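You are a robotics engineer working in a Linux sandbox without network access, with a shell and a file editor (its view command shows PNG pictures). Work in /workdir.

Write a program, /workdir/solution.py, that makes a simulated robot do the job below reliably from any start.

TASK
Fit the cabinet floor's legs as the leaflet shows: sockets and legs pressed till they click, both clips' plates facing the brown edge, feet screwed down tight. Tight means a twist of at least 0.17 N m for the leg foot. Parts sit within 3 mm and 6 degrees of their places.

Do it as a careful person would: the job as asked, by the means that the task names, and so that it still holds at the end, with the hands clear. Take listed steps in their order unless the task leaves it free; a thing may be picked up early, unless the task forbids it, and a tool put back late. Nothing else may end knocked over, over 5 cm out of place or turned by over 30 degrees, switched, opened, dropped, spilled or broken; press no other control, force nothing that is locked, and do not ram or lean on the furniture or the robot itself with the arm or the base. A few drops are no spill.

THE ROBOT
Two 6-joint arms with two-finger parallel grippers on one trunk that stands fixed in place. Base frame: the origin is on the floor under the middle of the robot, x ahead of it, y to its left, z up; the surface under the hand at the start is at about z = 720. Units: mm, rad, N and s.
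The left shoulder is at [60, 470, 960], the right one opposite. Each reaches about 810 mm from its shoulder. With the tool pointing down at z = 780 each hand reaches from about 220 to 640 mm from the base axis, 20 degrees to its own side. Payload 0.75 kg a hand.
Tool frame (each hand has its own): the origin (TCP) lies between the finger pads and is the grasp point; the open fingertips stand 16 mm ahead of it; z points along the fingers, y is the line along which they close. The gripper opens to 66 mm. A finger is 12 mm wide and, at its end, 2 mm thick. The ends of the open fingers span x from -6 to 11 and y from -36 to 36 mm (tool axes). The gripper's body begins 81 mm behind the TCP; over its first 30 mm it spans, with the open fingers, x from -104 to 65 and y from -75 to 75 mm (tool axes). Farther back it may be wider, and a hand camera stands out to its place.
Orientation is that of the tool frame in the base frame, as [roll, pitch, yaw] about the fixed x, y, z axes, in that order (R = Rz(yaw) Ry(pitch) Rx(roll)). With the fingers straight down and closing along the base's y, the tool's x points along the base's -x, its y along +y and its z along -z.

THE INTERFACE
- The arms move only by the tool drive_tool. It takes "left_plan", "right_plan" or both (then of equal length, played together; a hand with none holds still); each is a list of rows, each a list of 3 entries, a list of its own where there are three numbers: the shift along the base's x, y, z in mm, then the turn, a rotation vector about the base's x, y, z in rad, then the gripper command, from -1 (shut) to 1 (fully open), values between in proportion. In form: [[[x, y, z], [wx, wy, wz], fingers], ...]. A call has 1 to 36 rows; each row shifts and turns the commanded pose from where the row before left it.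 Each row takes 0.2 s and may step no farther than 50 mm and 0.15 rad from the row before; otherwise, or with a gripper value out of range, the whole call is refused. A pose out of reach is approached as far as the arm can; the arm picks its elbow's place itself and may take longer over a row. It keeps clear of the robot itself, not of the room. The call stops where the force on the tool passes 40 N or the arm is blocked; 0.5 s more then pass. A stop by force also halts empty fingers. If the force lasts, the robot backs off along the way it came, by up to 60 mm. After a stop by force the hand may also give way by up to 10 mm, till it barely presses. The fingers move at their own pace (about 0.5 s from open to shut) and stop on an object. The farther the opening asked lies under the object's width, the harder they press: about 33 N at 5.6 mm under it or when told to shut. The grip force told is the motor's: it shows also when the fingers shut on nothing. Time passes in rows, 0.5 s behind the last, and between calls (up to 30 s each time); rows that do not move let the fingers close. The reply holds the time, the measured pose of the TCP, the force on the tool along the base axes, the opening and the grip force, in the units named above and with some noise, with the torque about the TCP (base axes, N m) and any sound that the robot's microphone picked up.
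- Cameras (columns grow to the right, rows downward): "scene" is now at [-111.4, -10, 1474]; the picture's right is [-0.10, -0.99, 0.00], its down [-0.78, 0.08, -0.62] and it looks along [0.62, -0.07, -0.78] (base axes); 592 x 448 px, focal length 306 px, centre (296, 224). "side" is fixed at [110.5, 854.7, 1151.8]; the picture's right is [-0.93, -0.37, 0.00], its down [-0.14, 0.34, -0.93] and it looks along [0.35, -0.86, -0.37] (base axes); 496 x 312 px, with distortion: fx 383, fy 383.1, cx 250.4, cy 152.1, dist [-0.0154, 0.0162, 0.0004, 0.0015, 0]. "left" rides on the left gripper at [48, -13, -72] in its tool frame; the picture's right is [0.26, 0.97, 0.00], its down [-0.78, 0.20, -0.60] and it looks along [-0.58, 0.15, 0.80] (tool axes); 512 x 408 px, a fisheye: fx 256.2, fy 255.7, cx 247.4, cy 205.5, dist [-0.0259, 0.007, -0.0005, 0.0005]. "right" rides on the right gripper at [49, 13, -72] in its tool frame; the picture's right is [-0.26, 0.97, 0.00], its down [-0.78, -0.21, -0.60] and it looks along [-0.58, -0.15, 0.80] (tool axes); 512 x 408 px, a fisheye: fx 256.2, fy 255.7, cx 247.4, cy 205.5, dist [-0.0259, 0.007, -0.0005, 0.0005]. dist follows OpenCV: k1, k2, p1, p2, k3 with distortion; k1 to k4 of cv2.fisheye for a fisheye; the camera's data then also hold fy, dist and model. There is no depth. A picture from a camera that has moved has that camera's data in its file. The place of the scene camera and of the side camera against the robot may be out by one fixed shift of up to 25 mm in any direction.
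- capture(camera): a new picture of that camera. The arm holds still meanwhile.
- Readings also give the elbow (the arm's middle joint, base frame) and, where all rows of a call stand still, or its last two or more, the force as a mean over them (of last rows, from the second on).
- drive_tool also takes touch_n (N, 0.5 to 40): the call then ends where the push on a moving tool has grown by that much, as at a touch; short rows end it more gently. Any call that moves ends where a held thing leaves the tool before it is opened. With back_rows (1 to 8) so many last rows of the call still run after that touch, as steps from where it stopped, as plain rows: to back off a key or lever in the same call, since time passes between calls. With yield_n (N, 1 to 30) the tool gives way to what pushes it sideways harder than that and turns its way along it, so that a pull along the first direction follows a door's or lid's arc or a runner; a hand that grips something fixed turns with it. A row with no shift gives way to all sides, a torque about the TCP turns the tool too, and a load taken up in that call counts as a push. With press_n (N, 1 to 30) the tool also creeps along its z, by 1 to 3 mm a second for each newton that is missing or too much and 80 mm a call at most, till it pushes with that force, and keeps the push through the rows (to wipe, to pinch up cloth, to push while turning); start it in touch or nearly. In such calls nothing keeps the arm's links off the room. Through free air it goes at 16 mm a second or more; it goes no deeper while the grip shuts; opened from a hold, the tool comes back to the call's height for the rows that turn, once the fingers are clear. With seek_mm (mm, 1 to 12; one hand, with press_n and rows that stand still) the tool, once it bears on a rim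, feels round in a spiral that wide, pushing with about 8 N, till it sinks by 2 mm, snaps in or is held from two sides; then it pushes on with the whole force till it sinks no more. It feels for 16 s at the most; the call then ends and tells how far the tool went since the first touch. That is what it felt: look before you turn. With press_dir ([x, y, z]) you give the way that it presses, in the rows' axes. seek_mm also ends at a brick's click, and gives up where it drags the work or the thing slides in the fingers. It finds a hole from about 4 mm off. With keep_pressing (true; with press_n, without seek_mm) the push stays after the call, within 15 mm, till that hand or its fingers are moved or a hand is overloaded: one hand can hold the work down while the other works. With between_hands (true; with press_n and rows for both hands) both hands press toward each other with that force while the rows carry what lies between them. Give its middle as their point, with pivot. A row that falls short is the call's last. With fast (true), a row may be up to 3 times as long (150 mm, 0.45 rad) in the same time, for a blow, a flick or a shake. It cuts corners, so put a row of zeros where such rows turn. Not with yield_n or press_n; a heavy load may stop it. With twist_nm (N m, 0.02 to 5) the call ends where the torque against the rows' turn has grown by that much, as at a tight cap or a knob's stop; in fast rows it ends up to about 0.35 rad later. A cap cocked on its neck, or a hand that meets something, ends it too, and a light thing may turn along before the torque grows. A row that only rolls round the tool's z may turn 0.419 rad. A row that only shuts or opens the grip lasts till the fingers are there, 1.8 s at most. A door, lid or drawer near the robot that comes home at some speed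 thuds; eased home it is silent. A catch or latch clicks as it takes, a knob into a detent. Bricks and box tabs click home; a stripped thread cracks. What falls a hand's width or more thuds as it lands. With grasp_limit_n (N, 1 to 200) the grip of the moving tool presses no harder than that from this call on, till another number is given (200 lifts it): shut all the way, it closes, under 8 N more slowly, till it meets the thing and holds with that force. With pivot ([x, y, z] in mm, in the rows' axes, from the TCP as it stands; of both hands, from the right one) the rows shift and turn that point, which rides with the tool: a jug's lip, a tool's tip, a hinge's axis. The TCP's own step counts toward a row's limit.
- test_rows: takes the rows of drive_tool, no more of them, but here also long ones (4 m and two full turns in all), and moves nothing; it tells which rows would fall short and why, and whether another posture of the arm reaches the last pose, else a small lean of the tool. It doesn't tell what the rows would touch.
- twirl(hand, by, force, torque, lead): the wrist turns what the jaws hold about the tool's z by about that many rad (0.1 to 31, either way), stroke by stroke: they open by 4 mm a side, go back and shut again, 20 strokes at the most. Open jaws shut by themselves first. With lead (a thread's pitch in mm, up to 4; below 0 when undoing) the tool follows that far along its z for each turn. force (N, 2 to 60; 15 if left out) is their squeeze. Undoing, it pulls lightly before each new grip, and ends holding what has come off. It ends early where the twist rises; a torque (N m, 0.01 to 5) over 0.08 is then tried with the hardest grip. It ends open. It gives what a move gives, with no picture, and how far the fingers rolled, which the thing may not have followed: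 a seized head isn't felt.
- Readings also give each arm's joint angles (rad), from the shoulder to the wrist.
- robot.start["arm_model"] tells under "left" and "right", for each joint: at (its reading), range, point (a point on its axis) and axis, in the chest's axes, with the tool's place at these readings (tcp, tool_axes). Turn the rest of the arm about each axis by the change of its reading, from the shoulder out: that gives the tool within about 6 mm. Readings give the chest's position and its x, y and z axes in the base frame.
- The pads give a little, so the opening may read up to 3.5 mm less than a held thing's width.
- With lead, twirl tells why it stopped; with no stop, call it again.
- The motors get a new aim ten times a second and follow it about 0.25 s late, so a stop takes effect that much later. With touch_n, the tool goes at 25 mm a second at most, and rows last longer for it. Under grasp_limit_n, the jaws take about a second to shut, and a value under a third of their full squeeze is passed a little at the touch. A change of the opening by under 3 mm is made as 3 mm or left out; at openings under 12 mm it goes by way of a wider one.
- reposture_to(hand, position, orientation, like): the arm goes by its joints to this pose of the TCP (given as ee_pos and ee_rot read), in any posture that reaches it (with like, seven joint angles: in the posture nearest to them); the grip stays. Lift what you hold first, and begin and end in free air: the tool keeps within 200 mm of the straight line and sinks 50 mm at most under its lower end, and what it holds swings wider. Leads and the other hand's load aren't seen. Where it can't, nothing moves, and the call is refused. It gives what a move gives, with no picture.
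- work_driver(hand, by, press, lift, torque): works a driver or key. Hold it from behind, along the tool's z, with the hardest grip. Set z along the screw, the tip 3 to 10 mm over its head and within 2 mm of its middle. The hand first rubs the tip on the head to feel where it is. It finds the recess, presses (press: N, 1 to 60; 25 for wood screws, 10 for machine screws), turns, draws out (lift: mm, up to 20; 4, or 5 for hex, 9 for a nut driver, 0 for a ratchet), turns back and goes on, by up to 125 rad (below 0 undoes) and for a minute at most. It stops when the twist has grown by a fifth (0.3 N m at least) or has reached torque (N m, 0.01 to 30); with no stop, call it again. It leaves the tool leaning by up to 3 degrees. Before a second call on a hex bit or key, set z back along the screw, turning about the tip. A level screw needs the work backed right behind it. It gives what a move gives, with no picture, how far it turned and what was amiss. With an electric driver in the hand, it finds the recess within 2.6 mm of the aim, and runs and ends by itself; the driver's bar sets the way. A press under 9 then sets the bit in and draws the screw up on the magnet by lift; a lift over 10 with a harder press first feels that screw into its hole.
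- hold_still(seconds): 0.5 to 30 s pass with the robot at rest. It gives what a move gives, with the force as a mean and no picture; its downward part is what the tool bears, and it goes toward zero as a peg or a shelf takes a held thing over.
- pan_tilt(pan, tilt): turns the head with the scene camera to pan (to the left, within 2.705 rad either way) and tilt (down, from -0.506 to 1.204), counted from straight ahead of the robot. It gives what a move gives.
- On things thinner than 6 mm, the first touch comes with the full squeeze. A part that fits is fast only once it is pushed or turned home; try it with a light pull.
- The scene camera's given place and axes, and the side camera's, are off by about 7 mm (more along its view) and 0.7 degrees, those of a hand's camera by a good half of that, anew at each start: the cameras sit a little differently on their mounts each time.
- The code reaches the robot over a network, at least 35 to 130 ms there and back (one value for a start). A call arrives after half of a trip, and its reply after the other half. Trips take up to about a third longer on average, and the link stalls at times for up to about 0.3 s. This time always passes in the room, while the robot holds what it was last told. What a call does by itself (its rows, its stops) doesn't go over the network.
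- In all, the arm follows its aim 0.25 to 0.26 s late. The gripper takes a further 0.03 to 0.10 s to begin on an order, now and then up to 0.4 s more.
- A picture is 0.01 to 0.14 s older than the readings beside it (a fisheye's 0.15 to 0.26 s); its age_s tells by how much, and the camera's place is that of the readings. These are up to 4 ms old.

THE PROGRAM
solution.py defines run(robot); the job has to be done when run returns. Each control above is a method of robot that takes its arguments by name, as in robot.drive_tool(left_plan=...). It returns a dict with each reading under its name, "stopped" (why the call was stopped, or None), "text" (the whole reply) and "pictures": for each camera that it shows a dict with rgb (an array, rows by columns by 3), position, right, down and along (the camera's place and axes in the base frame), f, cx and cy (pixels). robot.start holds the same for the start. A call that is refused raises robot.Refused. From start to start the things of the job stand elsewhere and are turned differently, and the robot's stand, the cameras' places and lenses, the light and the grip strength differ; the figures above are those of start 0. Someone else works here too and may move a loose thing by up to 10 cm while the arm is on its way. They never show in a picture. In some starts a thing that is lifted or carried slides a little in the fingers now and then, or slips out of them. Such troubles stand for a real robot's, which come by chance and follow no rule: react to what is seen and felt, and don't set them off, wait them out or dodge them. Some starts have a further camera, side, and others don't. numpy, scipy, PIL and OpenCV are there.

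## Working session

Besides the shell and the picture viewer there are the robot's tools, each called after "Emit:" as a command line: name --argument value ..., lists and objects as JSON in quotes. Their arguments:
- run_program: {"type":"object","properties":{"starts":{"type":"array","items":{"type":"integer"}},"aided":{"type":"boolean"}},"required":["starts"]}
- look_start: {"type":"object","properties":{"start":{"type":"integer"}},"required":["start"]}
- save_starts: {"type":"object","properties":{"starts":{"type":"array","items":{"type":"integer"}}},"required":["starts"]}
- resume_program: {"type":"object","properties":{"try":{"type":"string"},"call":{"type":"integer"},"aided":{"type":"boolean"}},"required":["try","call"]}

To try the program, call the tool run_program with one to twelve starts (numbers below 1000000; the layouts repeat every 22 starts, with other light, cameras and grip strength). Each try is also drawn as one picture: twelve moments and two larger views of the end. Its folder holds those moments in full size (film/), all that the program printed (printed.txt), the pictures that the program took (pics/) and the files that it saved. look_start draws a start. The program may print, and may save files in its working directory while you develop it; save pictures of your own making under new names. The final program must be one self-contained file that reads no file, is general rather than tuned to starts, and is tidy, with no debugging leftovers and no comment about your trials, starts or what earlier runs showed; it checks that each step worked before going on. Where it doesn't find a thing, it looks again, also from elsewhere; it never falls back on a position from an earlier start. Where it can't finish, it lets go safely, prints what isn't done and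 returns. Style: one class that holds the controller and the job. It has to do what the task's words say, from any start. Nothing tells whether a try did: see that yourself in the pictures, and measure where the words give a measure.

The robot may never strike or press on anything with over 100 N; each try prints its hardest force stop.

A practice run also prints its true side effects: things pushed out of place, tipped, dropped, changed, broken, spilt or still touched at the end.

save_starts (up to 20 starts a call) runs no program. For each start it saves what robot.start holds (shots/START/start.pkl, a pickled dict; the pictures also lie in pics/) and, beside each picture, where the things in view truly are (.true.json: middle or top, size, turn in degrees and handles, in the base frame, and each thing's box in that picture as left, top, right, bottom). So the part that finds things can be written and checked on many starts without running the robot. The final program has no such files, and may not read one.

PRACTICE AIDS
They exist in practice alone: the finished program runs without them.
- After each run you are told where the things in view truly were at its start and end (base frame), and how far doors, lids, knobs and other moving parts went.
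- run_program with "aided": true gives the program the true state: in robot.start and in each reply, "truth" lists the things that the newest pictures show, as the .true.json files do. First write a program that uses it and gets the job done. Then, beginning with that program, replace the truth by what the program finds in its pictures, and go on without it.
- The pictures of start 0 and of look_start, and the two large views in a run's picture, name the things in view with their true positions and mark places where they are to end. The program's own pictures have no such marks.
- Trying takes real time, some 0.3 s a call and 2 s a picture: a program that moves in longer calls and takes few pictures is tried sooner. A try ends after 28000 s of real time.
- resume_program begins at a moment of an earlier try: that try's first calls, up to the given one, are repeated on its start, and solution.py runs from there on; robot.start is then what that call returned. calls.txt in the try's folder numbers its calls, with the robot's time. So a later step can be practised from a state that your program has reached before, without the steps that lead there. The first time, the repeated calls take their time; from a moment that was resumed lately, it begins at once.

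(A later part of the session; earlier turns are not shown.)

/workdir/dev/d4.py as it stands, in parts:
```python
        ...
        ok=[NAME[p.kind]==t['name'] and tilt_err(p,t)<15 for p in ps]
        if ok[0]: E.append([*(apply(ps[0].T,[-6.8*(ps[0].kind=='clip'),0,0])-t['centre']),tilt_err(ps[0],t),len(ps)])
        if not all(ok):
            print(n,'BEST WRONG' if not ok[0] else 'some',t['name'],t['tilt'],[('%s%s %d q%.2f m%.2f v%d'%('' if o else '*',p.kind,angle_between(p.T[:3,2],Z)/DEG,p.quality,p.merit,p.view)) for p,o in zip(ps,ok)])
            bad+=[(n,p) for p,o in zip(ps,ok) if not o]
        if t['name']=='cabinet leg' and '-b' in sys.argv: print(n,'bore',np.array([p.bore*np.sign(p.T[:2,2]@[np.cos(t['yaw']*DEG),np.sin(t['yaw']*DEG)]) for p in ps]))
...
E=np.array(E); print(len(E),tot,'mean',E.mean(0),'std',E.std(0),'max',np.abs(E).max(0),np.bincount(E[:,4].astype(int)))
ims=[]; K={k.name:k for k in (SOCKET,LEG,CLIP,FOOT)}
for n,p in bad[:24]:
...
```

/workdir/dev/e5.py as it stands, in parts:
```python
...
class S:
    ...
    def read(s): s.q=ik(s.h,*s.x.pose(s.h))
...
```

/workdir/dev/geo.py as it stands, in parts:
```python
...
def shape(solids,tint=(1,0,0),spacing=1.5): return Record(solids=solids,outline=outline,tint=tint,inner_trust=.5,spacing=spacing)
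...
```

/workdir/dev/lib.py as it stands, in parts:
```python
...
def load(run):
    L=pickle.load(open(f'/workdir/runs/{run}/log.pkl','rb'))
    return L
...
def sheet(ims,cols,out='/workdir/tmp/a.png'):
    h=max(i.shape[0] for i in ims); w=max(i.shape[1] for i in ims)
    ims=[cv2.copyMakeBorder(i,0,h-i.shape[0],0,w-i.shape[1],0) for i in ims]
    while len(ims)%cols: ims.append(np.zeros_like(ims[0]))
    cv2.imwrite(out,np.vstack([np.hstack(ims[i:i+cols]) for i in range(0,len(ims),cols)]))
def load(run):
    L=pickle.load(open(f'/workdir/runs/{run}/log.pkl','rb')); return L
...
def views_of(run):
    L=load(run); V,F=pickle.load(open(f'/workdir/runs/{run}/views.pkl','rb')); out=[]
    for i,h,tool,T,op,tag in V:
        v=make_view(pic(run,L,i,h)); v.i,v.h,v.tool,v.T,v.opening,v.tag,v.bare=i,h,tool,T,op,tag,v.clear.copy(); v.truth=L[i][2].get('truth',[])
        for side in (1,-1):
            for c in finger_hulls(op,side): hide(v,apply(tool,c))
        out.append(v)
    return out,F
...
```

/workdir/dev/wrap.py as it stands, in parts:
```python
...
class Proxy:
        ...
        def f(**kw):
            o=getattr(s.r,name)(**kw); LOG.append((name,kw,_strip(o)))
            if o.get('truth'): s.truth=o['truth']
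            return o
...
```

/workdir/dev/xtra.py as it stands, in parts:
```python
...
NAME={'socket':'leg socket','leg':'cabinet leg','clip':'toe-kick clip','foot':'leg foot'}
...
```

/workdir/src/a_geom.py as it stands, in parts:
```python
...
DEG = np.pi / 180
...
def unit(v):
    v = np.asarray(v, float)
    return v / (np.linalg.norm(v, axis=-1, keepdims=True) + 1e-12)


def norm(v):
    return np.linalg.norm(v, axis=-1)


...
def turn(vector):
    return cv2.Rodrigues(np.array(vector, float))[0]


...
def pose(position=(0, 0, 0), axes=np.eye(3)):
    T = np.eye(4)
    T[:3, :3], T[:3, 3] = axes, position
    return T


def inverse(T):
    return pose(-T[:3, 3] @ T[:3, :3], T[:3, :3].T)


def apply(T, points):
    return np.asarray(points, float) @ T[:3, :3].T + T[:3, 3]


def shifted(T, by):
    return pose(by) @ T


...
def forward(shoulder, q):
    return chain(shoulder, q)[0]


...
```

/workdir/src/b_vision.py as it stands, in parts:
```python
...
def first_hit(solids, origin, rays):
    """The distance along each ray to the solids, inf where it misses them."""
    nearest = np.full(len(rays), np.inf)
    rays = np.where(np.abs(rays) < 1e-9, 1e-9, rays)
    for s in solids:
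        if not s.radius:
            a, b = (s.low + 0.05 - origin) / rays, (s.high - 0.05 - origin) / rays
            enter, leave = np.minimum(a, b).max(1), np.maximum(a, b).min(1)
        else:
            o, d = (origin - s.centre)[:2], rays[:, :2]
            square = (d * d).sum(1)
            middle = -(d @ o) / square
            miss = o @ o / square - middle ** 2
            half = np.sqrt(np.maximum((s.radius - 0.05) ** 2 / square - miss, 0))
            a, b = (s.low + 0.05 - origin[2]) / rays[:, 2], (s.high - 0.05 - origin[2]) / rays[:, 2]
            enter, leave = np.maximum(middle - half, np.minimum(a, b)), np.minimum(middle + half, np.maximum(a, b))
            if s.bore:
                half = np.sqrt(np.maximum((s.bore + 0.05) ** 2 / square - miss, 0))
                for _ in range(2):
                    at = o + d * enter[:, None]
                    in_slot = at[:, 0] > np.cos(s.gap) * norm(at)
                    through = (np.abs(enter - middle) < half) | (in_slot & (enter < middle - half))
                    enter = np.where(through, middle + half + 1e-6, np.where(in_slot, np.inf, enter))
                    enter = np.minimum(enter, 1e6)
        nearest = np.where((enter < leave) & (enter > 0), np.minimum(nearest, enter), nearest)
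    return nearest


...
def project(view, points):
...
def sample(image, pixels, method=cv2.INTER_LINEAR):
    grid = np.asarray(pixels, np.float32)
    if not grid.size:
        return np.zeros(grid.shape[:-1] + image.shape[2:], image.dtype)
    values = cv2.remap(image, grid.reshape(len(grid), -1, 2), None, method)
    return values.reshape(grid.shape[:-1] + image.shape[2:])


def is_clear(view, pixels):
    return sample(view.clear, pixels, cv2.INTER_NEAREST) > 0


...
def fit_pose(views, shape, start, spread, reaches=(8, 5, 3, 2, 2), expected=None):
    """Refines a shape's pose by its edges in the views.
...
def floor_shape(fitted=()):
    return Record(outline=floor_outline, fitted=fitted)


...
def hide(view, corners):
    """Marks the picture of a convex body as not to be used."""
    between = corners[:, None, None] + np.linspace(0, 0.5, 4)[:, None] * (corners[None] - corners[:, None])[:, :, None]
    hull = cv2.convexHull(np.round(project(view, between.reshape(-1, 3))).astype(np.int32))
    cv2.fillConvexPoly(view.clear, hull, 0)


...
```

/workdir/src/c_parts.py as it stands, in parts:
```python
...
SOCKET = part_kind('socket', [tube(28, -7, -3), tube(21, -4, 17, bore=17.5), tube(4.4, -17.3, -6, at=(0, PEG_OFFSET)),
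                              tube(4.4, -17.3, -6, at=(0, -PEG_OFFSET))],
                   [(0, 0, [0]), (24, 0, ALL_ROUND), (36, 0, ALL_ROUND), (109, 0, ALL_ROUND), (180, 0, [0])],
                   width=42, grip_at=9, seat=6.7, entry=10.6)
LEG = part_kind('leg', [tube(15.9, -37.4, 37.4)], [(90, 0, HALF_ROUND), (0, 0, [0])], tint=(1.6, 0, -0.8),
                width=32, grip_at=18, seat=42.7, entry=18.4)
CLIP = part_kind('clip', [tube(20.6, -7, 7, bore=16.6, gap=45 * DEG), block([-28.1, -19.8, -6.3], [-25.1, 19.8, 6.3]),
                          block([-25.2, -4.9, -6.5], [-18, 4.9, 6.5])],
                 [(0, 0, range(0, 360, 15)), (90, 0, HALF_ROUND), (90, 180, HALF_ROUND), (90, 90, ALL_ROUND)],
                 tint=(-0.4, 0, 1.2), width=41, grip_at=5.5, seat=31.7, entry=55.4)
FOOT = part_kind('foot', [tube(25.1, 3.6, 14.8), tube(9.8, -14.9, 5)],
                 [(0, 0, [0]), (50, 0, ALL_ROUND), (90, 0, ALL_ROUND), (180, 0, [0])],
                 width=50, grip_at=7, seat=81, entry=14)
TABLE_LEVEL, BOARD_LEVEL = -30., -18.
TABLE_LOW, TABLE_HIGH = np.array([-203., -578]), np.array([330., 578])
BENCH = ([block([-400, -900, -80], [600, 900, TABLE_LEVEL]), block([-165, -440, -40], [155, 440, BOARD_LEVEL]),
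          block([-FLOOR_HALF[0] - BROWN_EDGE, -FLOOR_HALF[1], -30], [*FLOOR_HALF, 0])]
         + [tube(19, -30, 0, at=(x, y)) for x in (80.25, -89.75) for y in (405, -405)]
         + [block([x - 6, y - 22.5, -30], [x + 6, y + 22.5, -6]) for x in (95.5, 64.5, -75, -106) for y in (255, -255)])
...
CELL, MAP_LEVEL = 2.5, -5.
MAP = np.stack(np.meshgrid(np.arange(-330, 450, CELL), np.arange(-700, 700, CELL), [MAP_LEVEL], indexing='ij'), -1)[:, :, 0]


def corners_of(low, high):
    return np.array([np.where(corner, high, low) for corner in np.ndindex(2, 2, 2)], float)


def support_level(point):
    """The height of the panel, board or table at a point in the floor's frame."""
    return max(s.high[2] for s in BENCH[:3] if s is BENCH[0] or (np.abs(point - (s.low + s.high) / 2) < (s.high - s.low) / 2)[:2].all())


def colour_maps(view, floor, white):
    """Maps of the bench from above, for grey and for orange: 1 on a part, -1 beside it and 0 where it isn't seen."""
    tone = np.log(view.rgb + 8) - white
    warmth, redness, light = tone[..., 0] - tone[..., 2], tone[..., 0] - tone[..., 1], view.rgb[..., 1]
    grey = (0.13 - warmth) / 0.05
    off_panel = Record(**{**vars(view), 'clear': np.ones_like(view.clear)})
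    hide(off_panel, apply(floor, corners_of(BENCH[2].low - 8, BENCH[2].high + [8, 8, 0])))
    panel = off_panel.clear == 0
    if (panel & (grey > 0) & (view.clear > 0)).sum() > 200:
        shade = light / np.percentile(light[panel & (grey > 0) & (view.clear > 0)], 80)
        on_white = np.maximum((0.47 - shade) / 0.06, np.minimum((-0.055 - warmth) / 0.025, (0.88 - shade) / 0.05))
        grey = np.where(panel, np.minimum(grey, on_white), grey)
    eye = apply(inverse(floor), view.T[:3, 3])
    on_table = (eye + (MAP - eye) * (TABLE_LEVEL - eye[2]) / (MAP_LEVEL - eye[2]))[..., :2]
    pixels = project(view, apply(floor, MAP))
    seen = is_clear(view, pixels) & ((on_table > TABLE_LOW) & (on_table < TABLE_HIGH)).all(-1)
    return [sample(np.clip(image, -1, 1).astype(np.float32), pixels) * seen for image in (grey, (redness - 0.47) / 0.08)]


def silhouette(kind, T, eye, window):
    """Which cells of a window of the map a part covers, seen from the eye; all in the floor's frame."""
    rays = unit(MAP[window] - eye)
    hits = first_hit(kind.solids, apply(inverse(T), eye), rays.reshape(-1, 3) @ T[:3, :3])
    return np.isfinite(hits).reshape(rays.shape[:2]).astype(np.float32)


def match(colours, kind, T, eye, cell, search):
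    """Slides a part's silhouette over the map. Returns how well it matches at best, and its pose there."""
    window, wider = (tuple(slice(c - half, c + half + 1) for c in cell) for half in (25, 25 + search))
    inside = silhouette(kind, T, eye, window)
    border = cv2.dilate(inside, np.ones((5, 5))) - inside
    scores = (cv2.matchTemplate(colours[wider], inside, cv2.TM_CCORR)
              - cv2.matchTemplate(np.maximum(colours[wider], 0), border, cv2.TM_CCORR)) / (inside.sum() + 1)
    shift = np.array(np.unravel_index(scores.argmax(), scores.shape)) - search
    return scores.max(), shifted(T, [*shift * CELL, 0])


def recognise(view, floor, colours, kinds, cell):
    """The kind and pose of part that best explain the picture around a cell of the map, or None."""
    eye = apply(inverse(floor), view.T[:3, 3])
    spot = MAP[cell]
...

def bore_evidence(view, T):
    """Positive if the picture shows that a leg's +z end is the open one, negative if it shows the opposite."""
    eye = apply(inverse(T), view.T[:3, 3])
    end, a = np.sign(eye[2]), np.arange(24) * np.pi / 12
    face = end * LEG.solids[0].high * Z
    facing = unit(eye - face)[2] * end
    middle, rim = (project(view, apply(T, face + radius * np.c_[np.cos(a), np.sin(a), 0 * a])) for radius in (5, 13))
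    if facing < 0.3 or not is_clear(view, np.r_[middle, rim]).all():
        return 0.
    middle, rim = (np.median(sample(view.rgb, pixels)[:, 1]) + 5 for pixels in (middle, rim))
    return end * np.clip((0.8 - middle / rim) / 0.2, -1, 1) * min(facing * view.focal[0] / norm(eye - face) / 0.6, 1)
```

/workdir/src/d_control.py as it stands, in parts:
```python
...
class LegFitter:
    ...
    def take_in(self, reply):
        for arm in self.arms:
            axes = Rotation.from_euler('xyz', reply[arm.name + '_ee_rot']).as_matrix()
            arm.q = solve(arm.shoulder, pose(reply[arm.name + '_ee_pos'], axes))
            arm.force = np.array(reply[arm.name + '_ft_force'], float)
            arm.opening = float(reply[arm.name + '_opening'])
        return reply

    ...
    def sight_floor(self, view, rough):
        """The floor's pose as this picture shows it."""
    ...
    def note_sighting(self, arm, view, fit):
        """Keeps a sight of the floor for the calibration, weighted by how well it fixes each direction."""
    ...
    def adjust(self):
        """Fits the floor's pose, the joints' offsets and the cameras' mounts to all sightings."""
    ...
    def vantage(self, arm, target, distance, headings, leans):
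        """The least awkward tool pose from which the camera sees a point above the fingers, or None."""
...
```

View /workdir/tmp/a.png

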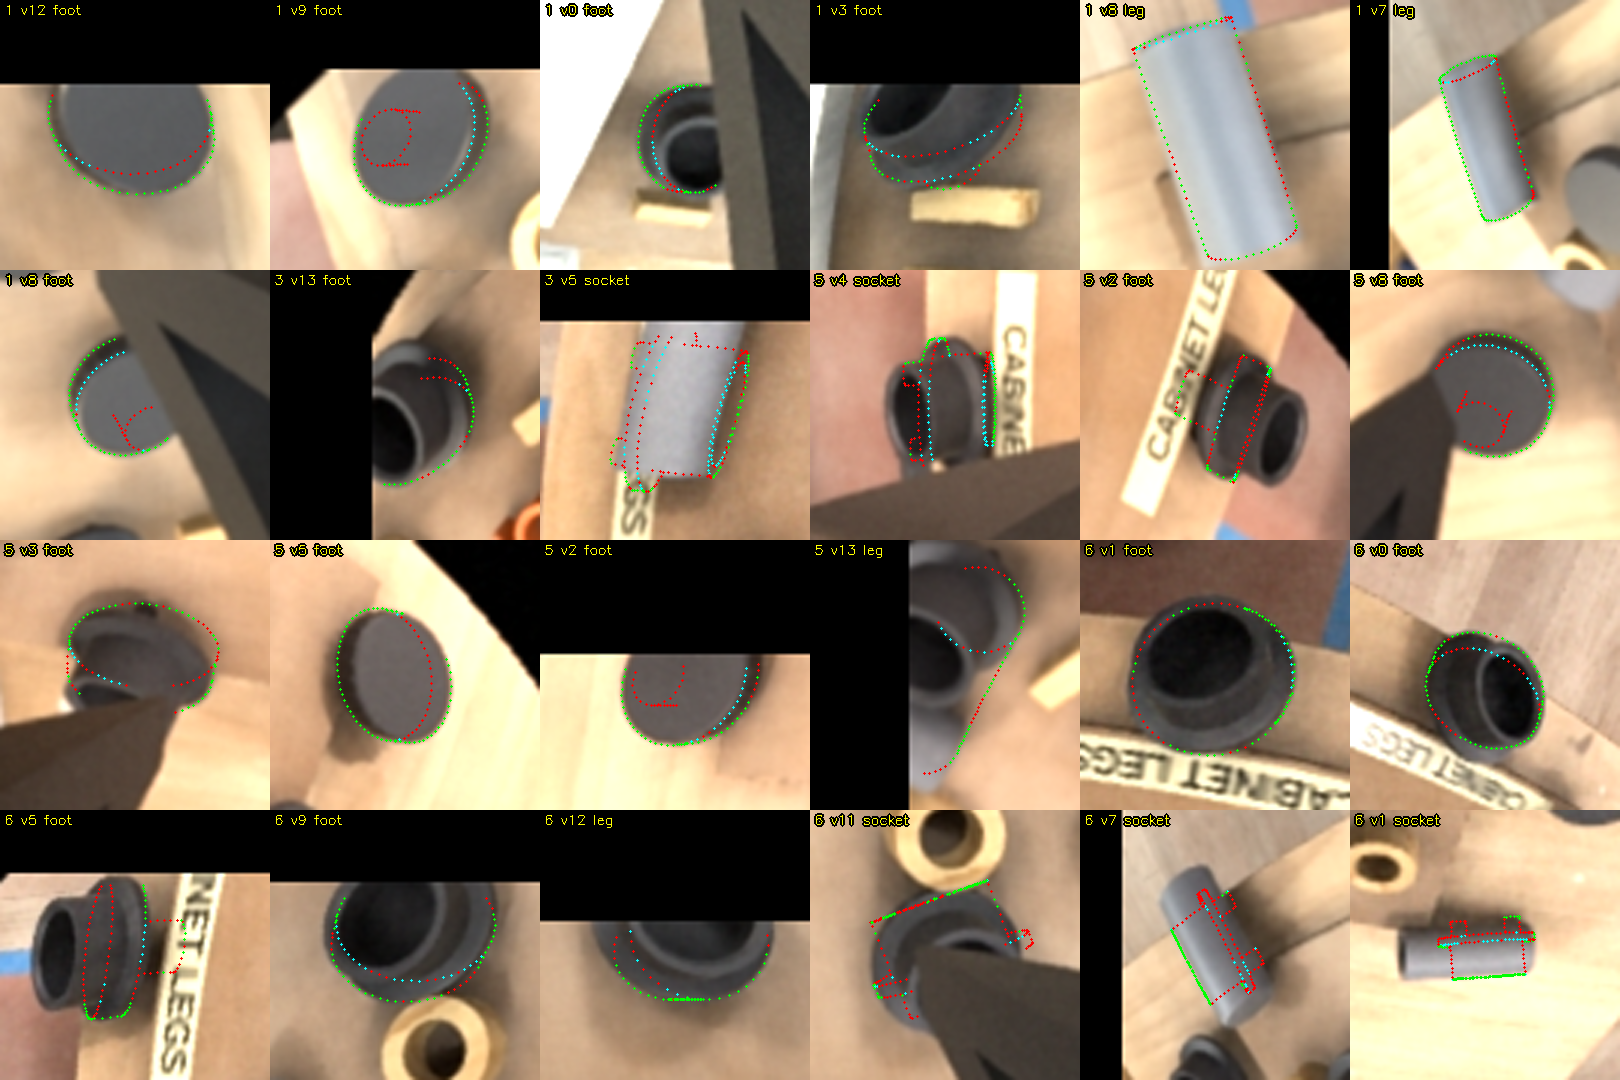

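```bash
cd /workdir; cat > dev/d5.py <<'E'
PARTS='abcd'
exec(open('/workdir/dev/lib.py').read())
D=pickle.load(open('tmp/survey.pkl','rb')); NAME={'socket':'leg socket','leg':'cabinet leg','clip':'toe-kick clip','foot':'leg foot'}
ALL=[[],[]]
for n in map(int,sys.argv[1:]):
    run='016_start%d'%n; V,F=views_of(run); L=load(run); st=pickle.load(open(sorted(glob.glob('runs/%s/state*.pkl'%run))[0],'rb'))
    J=LegFitter(Record(start=L[0][2])); J.floor=st['floor']; J.rough_floor=st['rough']
    for a,v in zip(J.arms,st['arms']): vars(a).update(v)
    for v in V:
        J.take_in(L[v.i-1][2]); v.arm=J.arms[v.h=='right']; v.q=v.arm.q; v.T0=v.T
    def cam(v): return forward(v.arm.shoulder,v.q+v.arm.offsets)@v.arm.mount
    for v in V:
        if v.tag=='calibrate':
            v.T=cam(v); f=J.sight_floor(v,False)
            if f.score>.5: J.note_sighting(v.arm,v,f)
    J.adjust(); S=[v for v in V if v.tag=='survey']; R=pickle.load(open('tmp/det%d.pkl'%n,'rb'))
    def errs():
        E=[]
        for p in R:
            if p.merit<1.5: continue
            v=S[p.view]; T=cam(v)@inverse(v.T0)@p.T; c=apply(T,[-6.8*(p.kind=='clip'),0,0])
            t=min(D[n]['truth'],key=lambda t:norm(c-t['centre']))
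            if t['name']==NAME[p.kind] and t['tilt'] in(0,90): E.append(c-t['centre'])
        return np.array(E)
    e0=errs(); used=[]
    for v in S:
        v.T=cam(v); f=max((fit_pose([v],floor_shape(),J.floor,[10,10,10,DEG,DEG,DEG],(r,r,6,4,3,2,2)) for r in (7,14)),key=lambda f:f.agrees.sum())
        if f.score>.6 and f.count>60: J.note_sighting(v.arm,v,f); J.adjust(); used.append(f.count)
    e1=errs(); ALL[0]+=list(e0); ALL[1]+=list(e1); res=J.adjust()
    print(n,len(used),'rms',np.sqrt((e0**2).mean(0)),np.sqrt((e1**2).mean(0)),'res %.2f'%res[42:].std(),'floor',J.floor[:3,3])
for e in ALL: e=np.array(e); print(e.mean(0),e.std(0),np.abs(e).max(0))
E
export OMP_NUM_THREADS=1 OPENBLAS_NUM_THREADS=1; (python3 dev/d5.py 1 3 5 6 7 8 > tmp/o1 & python3 dev/d5.py 9 10 11 12 13 14 > tmp/o2; wait); cat tmp/o1 tmp/o2
```

```text
1 9 rms [5.92 3.85 1.18] [6.21 4.08 1.3 ] res 0.47 floor [469.82  36.63 749.56]
3 8 rms [4.45 6.14 1.15] [4.62 5.88 1.21] res 0.43 floor [516.84  45.07 750.24]
5 9 rms [3.2  3.03 0.92] [3.13 2.67 1.14] res 0.42 floor [516.37  92.39 749.46]
6 9 rms [2.11 1.56 0.78] [2.23 1.26 0.91] res 0.53 floor [516.68  40.46 749.16]
7 9 rms [2.42 1.79 1.24] [2.55 1.44 1.43] res 0.70 floor [466.32  40.18 749.49]
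8 9 rms [8.75 3.53 2.77] [9.01 3.37 3.11] res 0.54 floor [455.74 -56.89 748.72]
[-0.02  1.58 -0.65] [5.21 3.24 1.41] [11.24 10.3  11.27]
[ 0.15  1.36 -0.96] [5.39 3.18 1.46] [11.59  9.73 11.58]
9 9 rms [3.4  2.96 3.09] [3.46 2.93 3.09] res 0.47 floor [512.57 -59.74 749.95]
10 8 rms [6.07 3.39 2.77] [5.59 3.17 2.93] res 0.55 floor [512.49  43.63 749.1 ]
11 9 rms [3.83 3.22 1.56] [3.36 3.18 1.7 ] res 0.47 floor [462.39 -56.47 749.76]
12 10 rms [7.7  4.94 1.1 ] [8.06 4.6  1.19] res 0.59 floor [521.21  -5.87 749.53]
13 8 rms [2.74 3.03 0.83] [2.49 2.85 0.8 ] res 0.37 floor [464.17  92.53 749.43]
14 9 rms [2.87 1.69 1.44] [3.42 1.5  1.39] res 0.40 floor [468.51  39.2  750.42]
[0.49 1.83 0.01] [4.83 2.89 1.95] [12.13 13.17 10.96]
[ 0.86  1.68 -0.23] [4.85 2.78 1.98] [12.78 13.21 10.98]
```

```bash
cd /workdir; sed -i "s|E.append(c-t\['centre'\])|E.append(c-t['centre'])|; s|T=cam(v)@inverse(v.T0)@p.T;|T=TF@inverse(J.floor)@cam(v)@inverse(v.T0)@p.T;|; s|    def errs():|    TF=pose(np.add([t for t in D[n]['truth'] if t['name']=='cabinet floor'][0]['centre'],[4.75,0,9]))\n    def errs():|" dev/d5.py
export OMP_NUM_THREADS=1 OPENBLAS_NUM_THREADS=1; (python3 dev/d5.py 1 3 5 6 7 8 > tmp/o1 & python3 dev/d5.py 9 10 11 12 13 14 > tmp/o2; wait); cat tmp/o1 tmp/o2 | cut -c1-70
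```

```text
1 9 rms [1.32 1.5  1.02] [1.09 1.17 1.  ] res 0.47 floor [469.82  36.6
3 8 rms [2.24 1.65 1.17] [1.56 1.4  1.25] res 0.43 floor [516.84  45.0
5 9 rms [0.93 0.71 0.92] [0.89 0.68 0.88] res 0.42 floor [516.37  92.3
6 9 rms [1.47 1.5  0.79] [0.92 1.23 0.86] res 0.53 floor [516.68  40.4
7 9 rms [1.16 1.93 1.25] [1.04 1.25 1.19] res 0.70 floor [466.32  40.1
8 9 rms [2.88 1.51 2.42] [2.71 1.27 2.33] res 0.54 floor [455.74 -56.8
[ 0.2   0.04 -0.47] [1.84 1.54 1.34] [14.07  4.63 10.67]
[ 0.14  0.05 -0.37] [1.56 1.2  1.35] [13.73  4.   10.3 ]
9 9 rms [2.1  3.14 3.06] [2.04 3.   3.09] res 0.47 floor [512.57 -59.7
10 8 rms [1.88 2.05 2.5 ] [1.81 1.64 2.55] res 0.55 floor [512.49  43.
11 9 rms [1.5  1.59 1.67] [1.42 1.33 1.61] res 0.47 floor [462.39 -56.
12 10 rms [1.58 1.49 1.07] [1.02 1.13 1.1 ] res 0.59 floor [521.21  -5
13 8 rms [1.16 0.88 0.84] [0.83 0.81 0.81] res 0.37 floor [464.17  92.
14 9 rms [1.87 1.77 1.06] [1.52 1.22 1.18] res 0.40 floor [468.51  39.
[-0.26 -0.63 -0.14] [1.7  1.89 1.87] [ 7.55 13.55 10.6 ]
[-0.26 -0.49  0.01] [1.47 1.66 1.9 ] [ 7.39 13.34 11.03]
```

```bash
cd /workdir; python3 - <<'E'
p='src/b_vision.py'; s=open(p).read()
s=s.replace('''o, d = (origin - s.centre)[:2], rays[:, :2]
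            square = (d * d).sum(1)
            middle = -(d @ o) / square
            miss = o @ o / square - middle ** 2''','''o, d = (origin - s.centre)[..., :2], rays[:, :2]
            square = (d * d).sum(1)
            middle = -(d * o).sum(1) / square
            miss = (o * o).sum(-1) / square - middle ** 2''')
s=s.replace("a, b = (s.low + 0.05 - origin[2]) / rays[:, 2], (s.high - 0.05 - origin[2]) / rays[:, 2]","a, b = (s.low + 0.05 - origin[..., 2]) / rays[:, 2], (s.high - 0.05 - origin[..., 2]) / rays[:, 2]")
s=s.replace("through = (np.abs(enter - middle) < half) | (in_slot & (enter < middle - half))","through = (np.abs(np.maximum(enter, 0) - middle) < half) | (in_slot & (enter < middle - half))")
open(p,'w').write(s)
p='src/c_parts.py'; s=open(p).read()
s=s[:s.index("def colour_maps")]+'''def colour_maps(view, floor, white):
    """Maps of the bench from above, for grey and for orange: 1 on a part, -1 beside it and 0 where it isn't seen."""
    tone = np.log(view.rgb + 8) - white
    warmth, redness, light = tone[..., 0] - tone[..., 2], tone[..., 0] - tone[..., 1], view.rgb[..., 1]
    grey = (0.13 - warmth) / 0.05
    off_panel = Record(**{**vars(view), 'clear': np.ones_like(view.clear)})
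    hide(off_panel, apply(floor, corners_of(BENCH[2].low - 6, BENCH[2].high + [6, 6, 0])))
    panel = off_panel.clear == 0
    if (panel & (grey > 0) & (view.clear > 0)).sum() > 200:
        shade = light / np.percentile(light[panel & (grey > 0) & (view.clear > 0)], 80)
        on_white = np.maximum((0.47 - shade) / 0.06, np.minimum((-0.055 - warmth) / 0.025, (0.88 - shade) / 0.05))
        grey = np.where(panel, np.minimum(grey, on_white), grey)
    pixels = project(view, apply(floor, MAP))
    return [sample(np.clip(image, -1, 1).astype(np.float32), pixels) * is_clear(view, pixels)
            for image in (grey, np.minimum(redness - 0.33, warmth - 0.55) / 0.06)]


def silhouette(kind, T, eye, window):
    """Which cells of a window of the map a part covers, seen from the eye; all in the floor's frame."""
    rays = unit(MAP[window] - eye)
    hits = first_hit(kind.solids, apply(inverse(T), eye), rays.reshape(-1, 3) @ T[:3, :3])
    return np.isfinite(hits).reshape(rays.shape[:2]).astype(np.float32)


def match(colours, kind, T, eye, cell, search):
    """Slides a part's silhouette over the map. Returns how well it matches at best, and its pose there."""
    window, wider = (tuple(slice(c - half, c + half + 1) for c in cell) for half in (25, 25 + search))
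    inside = silhouette(kind, T, eye, window)
    border = cv2.dilate(inside, np.ones((5, 5))) - inside
    scores = (cv2.matchTemplate(colours[wider], inside, cv2.TM_CCORR)
              - cv2.matchTemplate(np.maximum(colours[wider], 0), border, cv2.TM_CCORR)) / (inside.sum() + 1)
    shift = np.array(np.unravel_index(scores.argmax(), scores.shape)) - search
    return scores.max(), shifted(T, [*shift * CELL, 0])


def shading_error(view, kind, T):
    """How far a part's picture differs from the shading that light from above would give it."""
    eye = apply(inverse(T), view.T[:3, 3])
    sideways = unit(np.cross(eye, [0.36, 0.48, 0.8]))
    rays = unit((np.argwhere(np.ones((33, 33))) - 16) * 2.6 @ [sideways, np.cross(sideways, unit(eye))] - eye)
    depths = first_hit(kind.solids, eye, rays)
    inner = cv2.erode(np.isfinite(depths).reshape(33, 33).astype(np.uint8), np.ones((2, 2))).ravel() > 0
    points = eye + rays[inner] * (depths[inner, None] - 0.3)
    pixels = project(view, apply(T, points))
    points, pixels = points[is_clear(view, pixels)], pixels[is_clear(view, pixels)]
    if len(points) < 20:
        return 1.
    lit = np.mean([np.isinf(first_hit(kind.solids, points, np.tile(way @ T[:3, :3], (len(points), 1)))) for way in SKY], 0)
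    misfit = np.log(sample(view.rgb, pixels)[:, 2] + 10) - 0.6 * np.log(lit + 0.12)
    return np.abs(misfit - np.median(misfit)).mean()


def recognise(view, floor, colours, kinds, cell):
    """The kind and pose of part that best explain the picture around a cell of the map, or None."""
    eye = apply(inverse(floor), view.T[:3, 3])
    spot = MAP[cell]

    def on_sight_line(z):
        return eye + (spot - eye) * (z - eye[2]) / (spot[2] - eye[2])

    level, guesses, best = support_level(on_sight_line(support_level(spot) + 15)), [], None
    for kind in kinds:
        for lies in kind.lies:
            tries = [match(colours, kind, pose(on_sight_line(level + T[2, 3]), T[:3, :3]), eye, cell, 9) for T in lies]
            guesses += [(*found, kind) for found in sorted(tries, key=lambda found: -found[0])[:3]]
    guesses.sort(key=lambda guess: -guess[0])
    scale = view.focal[0] / norm(spot - eye)
    for cover, T, kind in guesses[:14]:
        if cover < max(0.25, guesses[0][0] - 0.35):
            break
        spread = [8, 8, 4, *[(12 if kind in (CLIP, LEG) else 7) * DEG] * 3]
        fit = fit_pose([view], kind, floor @ T, spread, np.maximum(np.array([7, 5, 3, 2, 1]) * scale, 2))
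        T = inverse(floor) @ fit.T
        cover, shading = match(colours, kind, T, eye, cell, 1)[0], shading_error(view, kind, fit.T)
        height = T[2, 3] + (kind.skin @ T[2, :3]).min() - level
        merit = cover + fit.score + 0.3 * fit.agrees.sum() / 100 - (kind is not CLIP) * 2.5 * shading - (height / 25) ** 2
        if cover > 0.4 and fit.score > 0.3 and (best is None or merit > best.merit):
            shown = is_clear(view, project(view, apply(fit.T, kind.skin * 1.1))).mean()
            best = Record(kind=kind, T=fit.T, merit=merit, quality=(merit + 0.3 * min(scale, 1.5)) * shown ** 3, cover=cover, score=fit.score, shading=shading, shown=shown)
    return best


def find_parts(view, floor, maps):
    """The loose parts that a picture shows."""
    eye, parts = apply(inverse(floor), view.T[:3, 3]), []
    below = (eye + (MAP - eye) * (TABLE_LEVEL + 15 - eye[2]) / (MAP_LEVEL - eye[2]))[..., :2]
    in_range = ((norm(MAP - eye) < min(430, 2.3 * (eye[2] - MAP_LEVEL))) & (np.abs(MAP[..., :2] - [60, 0]) < [290, 600]).all(-1)
                & (below > TABLE_LOW - 10).all(-1) & (below < TABLE_HIGH + 10).all(-1))
    for colours, kinds, least in zip(maps, ((SOCKET, LEG, FOOT), (CLIP,)), (0.45, 0.12)):
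        colours, open_cells = colours.copy(), in_range.astype(np.uint8)
        for _ in range(14):
            density = cv2.GaussianBlur(np.maximum(colours, 0), (0, 0), 5) * open_cells
            cell = np.unravel_index(density.argmax(), density.shape)
            if density[cell] < least:
                break
            part = recognise(view, floor, colours, kinds, cell)
            cv2.circle(open_cells, (int(cell[1]), int(cell[0])), 6 if part else 13, 0, -1)
            if part:
                window = tuple(slice(c - 34, c + 35) for c in cell)
                covered = cv2.dilate(silhouette(part.kind, inverse(floor) @ part.T, eye, window), np.ones((3, 3)))
                colours[window] *= 1 - covered
                where = apply(inverse(floor), part.T[:3, 3])[:2]
                if (all(norm(part.T[:3, 3] - other.T[:3, 3]) > 25 for other in parts)
                        and (where > TABLE_LOW - 5).all() and (where < TABLE_HIGH + 5).all()):
                    parts.append(part)
    return parts


'''+s[s.index("def bore_evidence"):]
s=s.replace("\n\ndef corners_of","SKY = [turn(k * 2.4 * Z) @ turn(np.arcsin(np.sqrt((k + 0.5) / 14)) * Y) @ Z for k in range(12)]\n\n\ndef corners_of",1).replace("[:, :, 0]\nSKY","[:, :, 0]\nSKY")
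open(p,'w').write(s)
p='dev/d4.py'; s=open(p).read()
s=s.replace("if not all(ok):","if not ok[0] or any(p.quality>1.1 and not o for p,o in zip(ps,ok)):").replace("bad+=[(n,p) for p,o in zip(ps,ok) if not o]","bad+=[(n,p) for p,o in zip(ps,ok) if not o and (p is ps[0] or p.quality>1.1)]")
s=s.replace("        if ok[0]: E","        for p,o in zip(ps,ok):\n            if o and p.shown>.98: ST.setdefault(p.kind,[]).append([p.quality,p.merit,p.cover,p.score,p.shading])\n        if ok[0]: E").replace("bad=[];","bad=[]; ST={};")
s=s.replace("ims=[]; K","for k in ST: print(k,len(ST[k]),np.percentile(ST[k],3,0),np.median(ST[k],0))\nims=[]; K")
open(p,'w').write(s)
E
export OMP_NUM_THREADS=1 OPENBLAS_NUM_THREADS=1; (python3 dev/d3.py 1 3 5 6 7 8 & python3 dev/d3.py 9 10 11 12 13 14; wait) | tr '\n' ';'; python3 dev/d4.py | cut -c1-230
```

```text
9 19.9s 56;10 15.9s 46;11 17.6s 53;12 20.1s 56;13 15.5s 46;14 17.8s 53;1 22.2s 58;3 17.7s 47;5 17.2s 47;6 19.5s 54;7 21.1s 56;8 16.6s 54;5 MISSED leg foot [ 168.83 -392.13  -12.97] 50
6 some toe-kick clip 24 ['clip 21 q2.29 m2.04 v0', '*clip 4 q1.88 m1.56 v7']
9 FALSE foot [ 114.75 -268.35    6.99] q0.09 m0.22 c0.48 s0.68 v8
11 BEST WRONG leg foot 0 ['*foot 36 q2.01 m1.72 v3', 'foot 1 q1.97 m1.73 v5']
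14 some toe-kick clip 27 ['clip 22 q2.23 m1.96 v5', 'clip 22 q2.20 m1.96 v0', '*clip 7 q1.70 m1.40 v1', 'clip 21 q0.35 m1.32 v6']
166 625 mean [ 0.1   1.92 -0.49  1.88  3.75] std [4.96 2.78 1.77 2.18 0.9 ] max [11.75  8.3   8.89 12.16  6.  ] [ 0  2 11 42 88 17  6]
clip 71 [1.99 1.73 0.66 0.61 0.1 ] [2.21 1.96 0.81 0.71 0.25]
socket 138 [1.29 1.06 0.69 0.63 0.16] [1.74 1.45 0.89 0.75 0.23]
leg 124 [1.17 0.96 0.76 0.38 0.05] [1.76 1.52 0.92 0.69 0.11]
foot 117 [1.56 1.36 0.52 0.69 0.02] [2.04 1.76 0.79 0.88 0.05]
```

View /workdir/tmp/a.png

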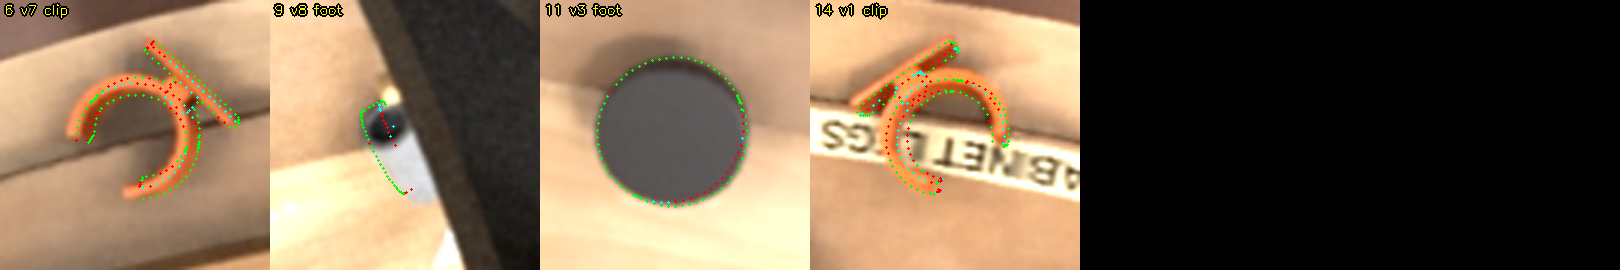

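```bash
cd /workdir; python3 dev/d4.py -b | grep bore | awk '{$1="";$2=""; printf "%s", $0}' | tr -s ' ' | cut -c1-1800; echo; cat > dev/d6.py <<'E'
PARTS='abcd'
exec(open('/workdir/dev/lib.py').read())
run='016_start8'; L=load(run); st=pickle.load(open(sorted(glob.glob('runs/%s/state*.pkl'%run))[0],'rb')); V,F=views_of(run)
J=LegFitter(Record(start=L[0][2])); J.leaflet=st['leaflet']
for a,v in zip(J.arms,st['arms']): vars(a).update(v)
base={h:[v for v in V if v.h==h and v.tag=='survey'][0] for h in('left','right')}
G=np.stack(np.meshgrid(np.arange(-200,301,10.),np.arange(-570,571,10.),[-12.],indexing='ij'),-1)[:,:,0]
ring=np.array([[40*np.cos(a),40*np.sin(a),0] for a in np.arange(8)*np.pi/4]); ims=[]
for fx,fy in((465,-60),(515,90)):
  for LIST in (((-150,100,0),(-150,400,0),(-80,520,90),(130,500,90),(170,330,0),(0,400,-90),(0,250,-90),(20,90,0)),
               ((-170,40,0),(-170,250,20),(-130,470,0),(20,520,0),(0,330,0),(190,470,0),(170,270,-60),(40,60,-45))):
    J.floor=pose([fx,fy,750]); cnt=np.zeros(G.shape[:2]); 
    for A in J.arms:
        for x,y,h in LIST:
            g=J.vantage(A,apply(J.floor,[x,y*A.side,-20]),280,(h*A.side+np.array([0,15,-15,30,-30,50,-50]))*DEG,np.array([0,-15,15,30,45])*DEG)
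            if g is None: print('none',x,y,h); continue
            v=Record(**vars(base[A.name])); v.T=g@A.mount; v.clear=v.clear.copy()
            c=apply(J.leaflet[1],corners_of([-8,-222,-3],[305,222,3])); c=np.r_[c,c*[1,1,0]+[0,0,-30]]; hide(v,apply(J.floor,c))
            eye=apply(inverse(J.floor),v.T[:3,3]); ok=norm(G-eye)<min(430,2.3*(eye[2]+5))
            for r in ring: ok&=is_clear(v,project(v,apply(J.floor,G+r)))
            cnt+=ok
    im=cv2.applyColorMap((np.minimum(cnt,4)*60).astype(np.uint8),cv2.COLORMAP_JET)[::-1,::-1]; im=cv2.resize(im,None,fx=5,fy=5,interpolation=0); ims.append(cv2.copyMakeBorder(im,3,3,3,3,0))
sheet(ims,2)
E
python3 dev/d6.py
```

```text
 [0. 0. 0. 0.] [-0. -0. -0. 0.84] [-0. -0. 0.86 -0. ] [-0. -0. -0.11 -0.82] [0.63 0. ] [-0. 0.67 0.62 -0. ] [-0. 0.85 -0. -0. ] [0. 0.44 0.7 0.62] [-0.08 -0. ] [0. 0. 0.42 0.79] [0. 0. 0. 0.] [-0. -0. 0.37 0.44 -0. ] [ 0.6 -0. -0. 0.52] [ 0.67 -0. -0. 0.82] [0. 0. 0. 0.] [ 0. -0. 0. 0.] [-0. -0.06 -0.38 -0.8 ] [-0.64 0. -0.03 0. ] [-0. 0.54 -0. 0.59 0.88] [0. 0. 0. 0.35] [-0. -0. -0. 0.48] [-0. -0. -0. 0.56] [ 0.53 -0. 0.83 -0. ] [-0. 0.18 0.45 -0. 0. ] [-0. -0. -0.] [0. 0. 0.] [-0. 0.25 -0. ] [-0.01 -0.14 0. -0.77] [0. 0.] [0. 0. 0.69 0. 0.97] [0. 0.] [-0. -0. -0.] [-0. 0.62 -0. -0. ] [0. 0. 0.3 0.72] [-0. 0. 0.] [ 0.72 -0. -0. 0.22 -0. 0. ] [-0. 0.31 0.93 0.83] [-0. -0. -0. -0.] [-0. -0. 0.6 0.6] [0. 0.46 0. ] [0. 0. 0.] [-0. -0. -0. -0.] [0.3 0. 0. ] [-0. 0.48 0.05 -0. ] [0. 0. 0.61 0. ] [0. 0. 0. 0. 0.] [ 0.2 -0. -0. -0. ] [-0. -0. -0. 0.8]
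```

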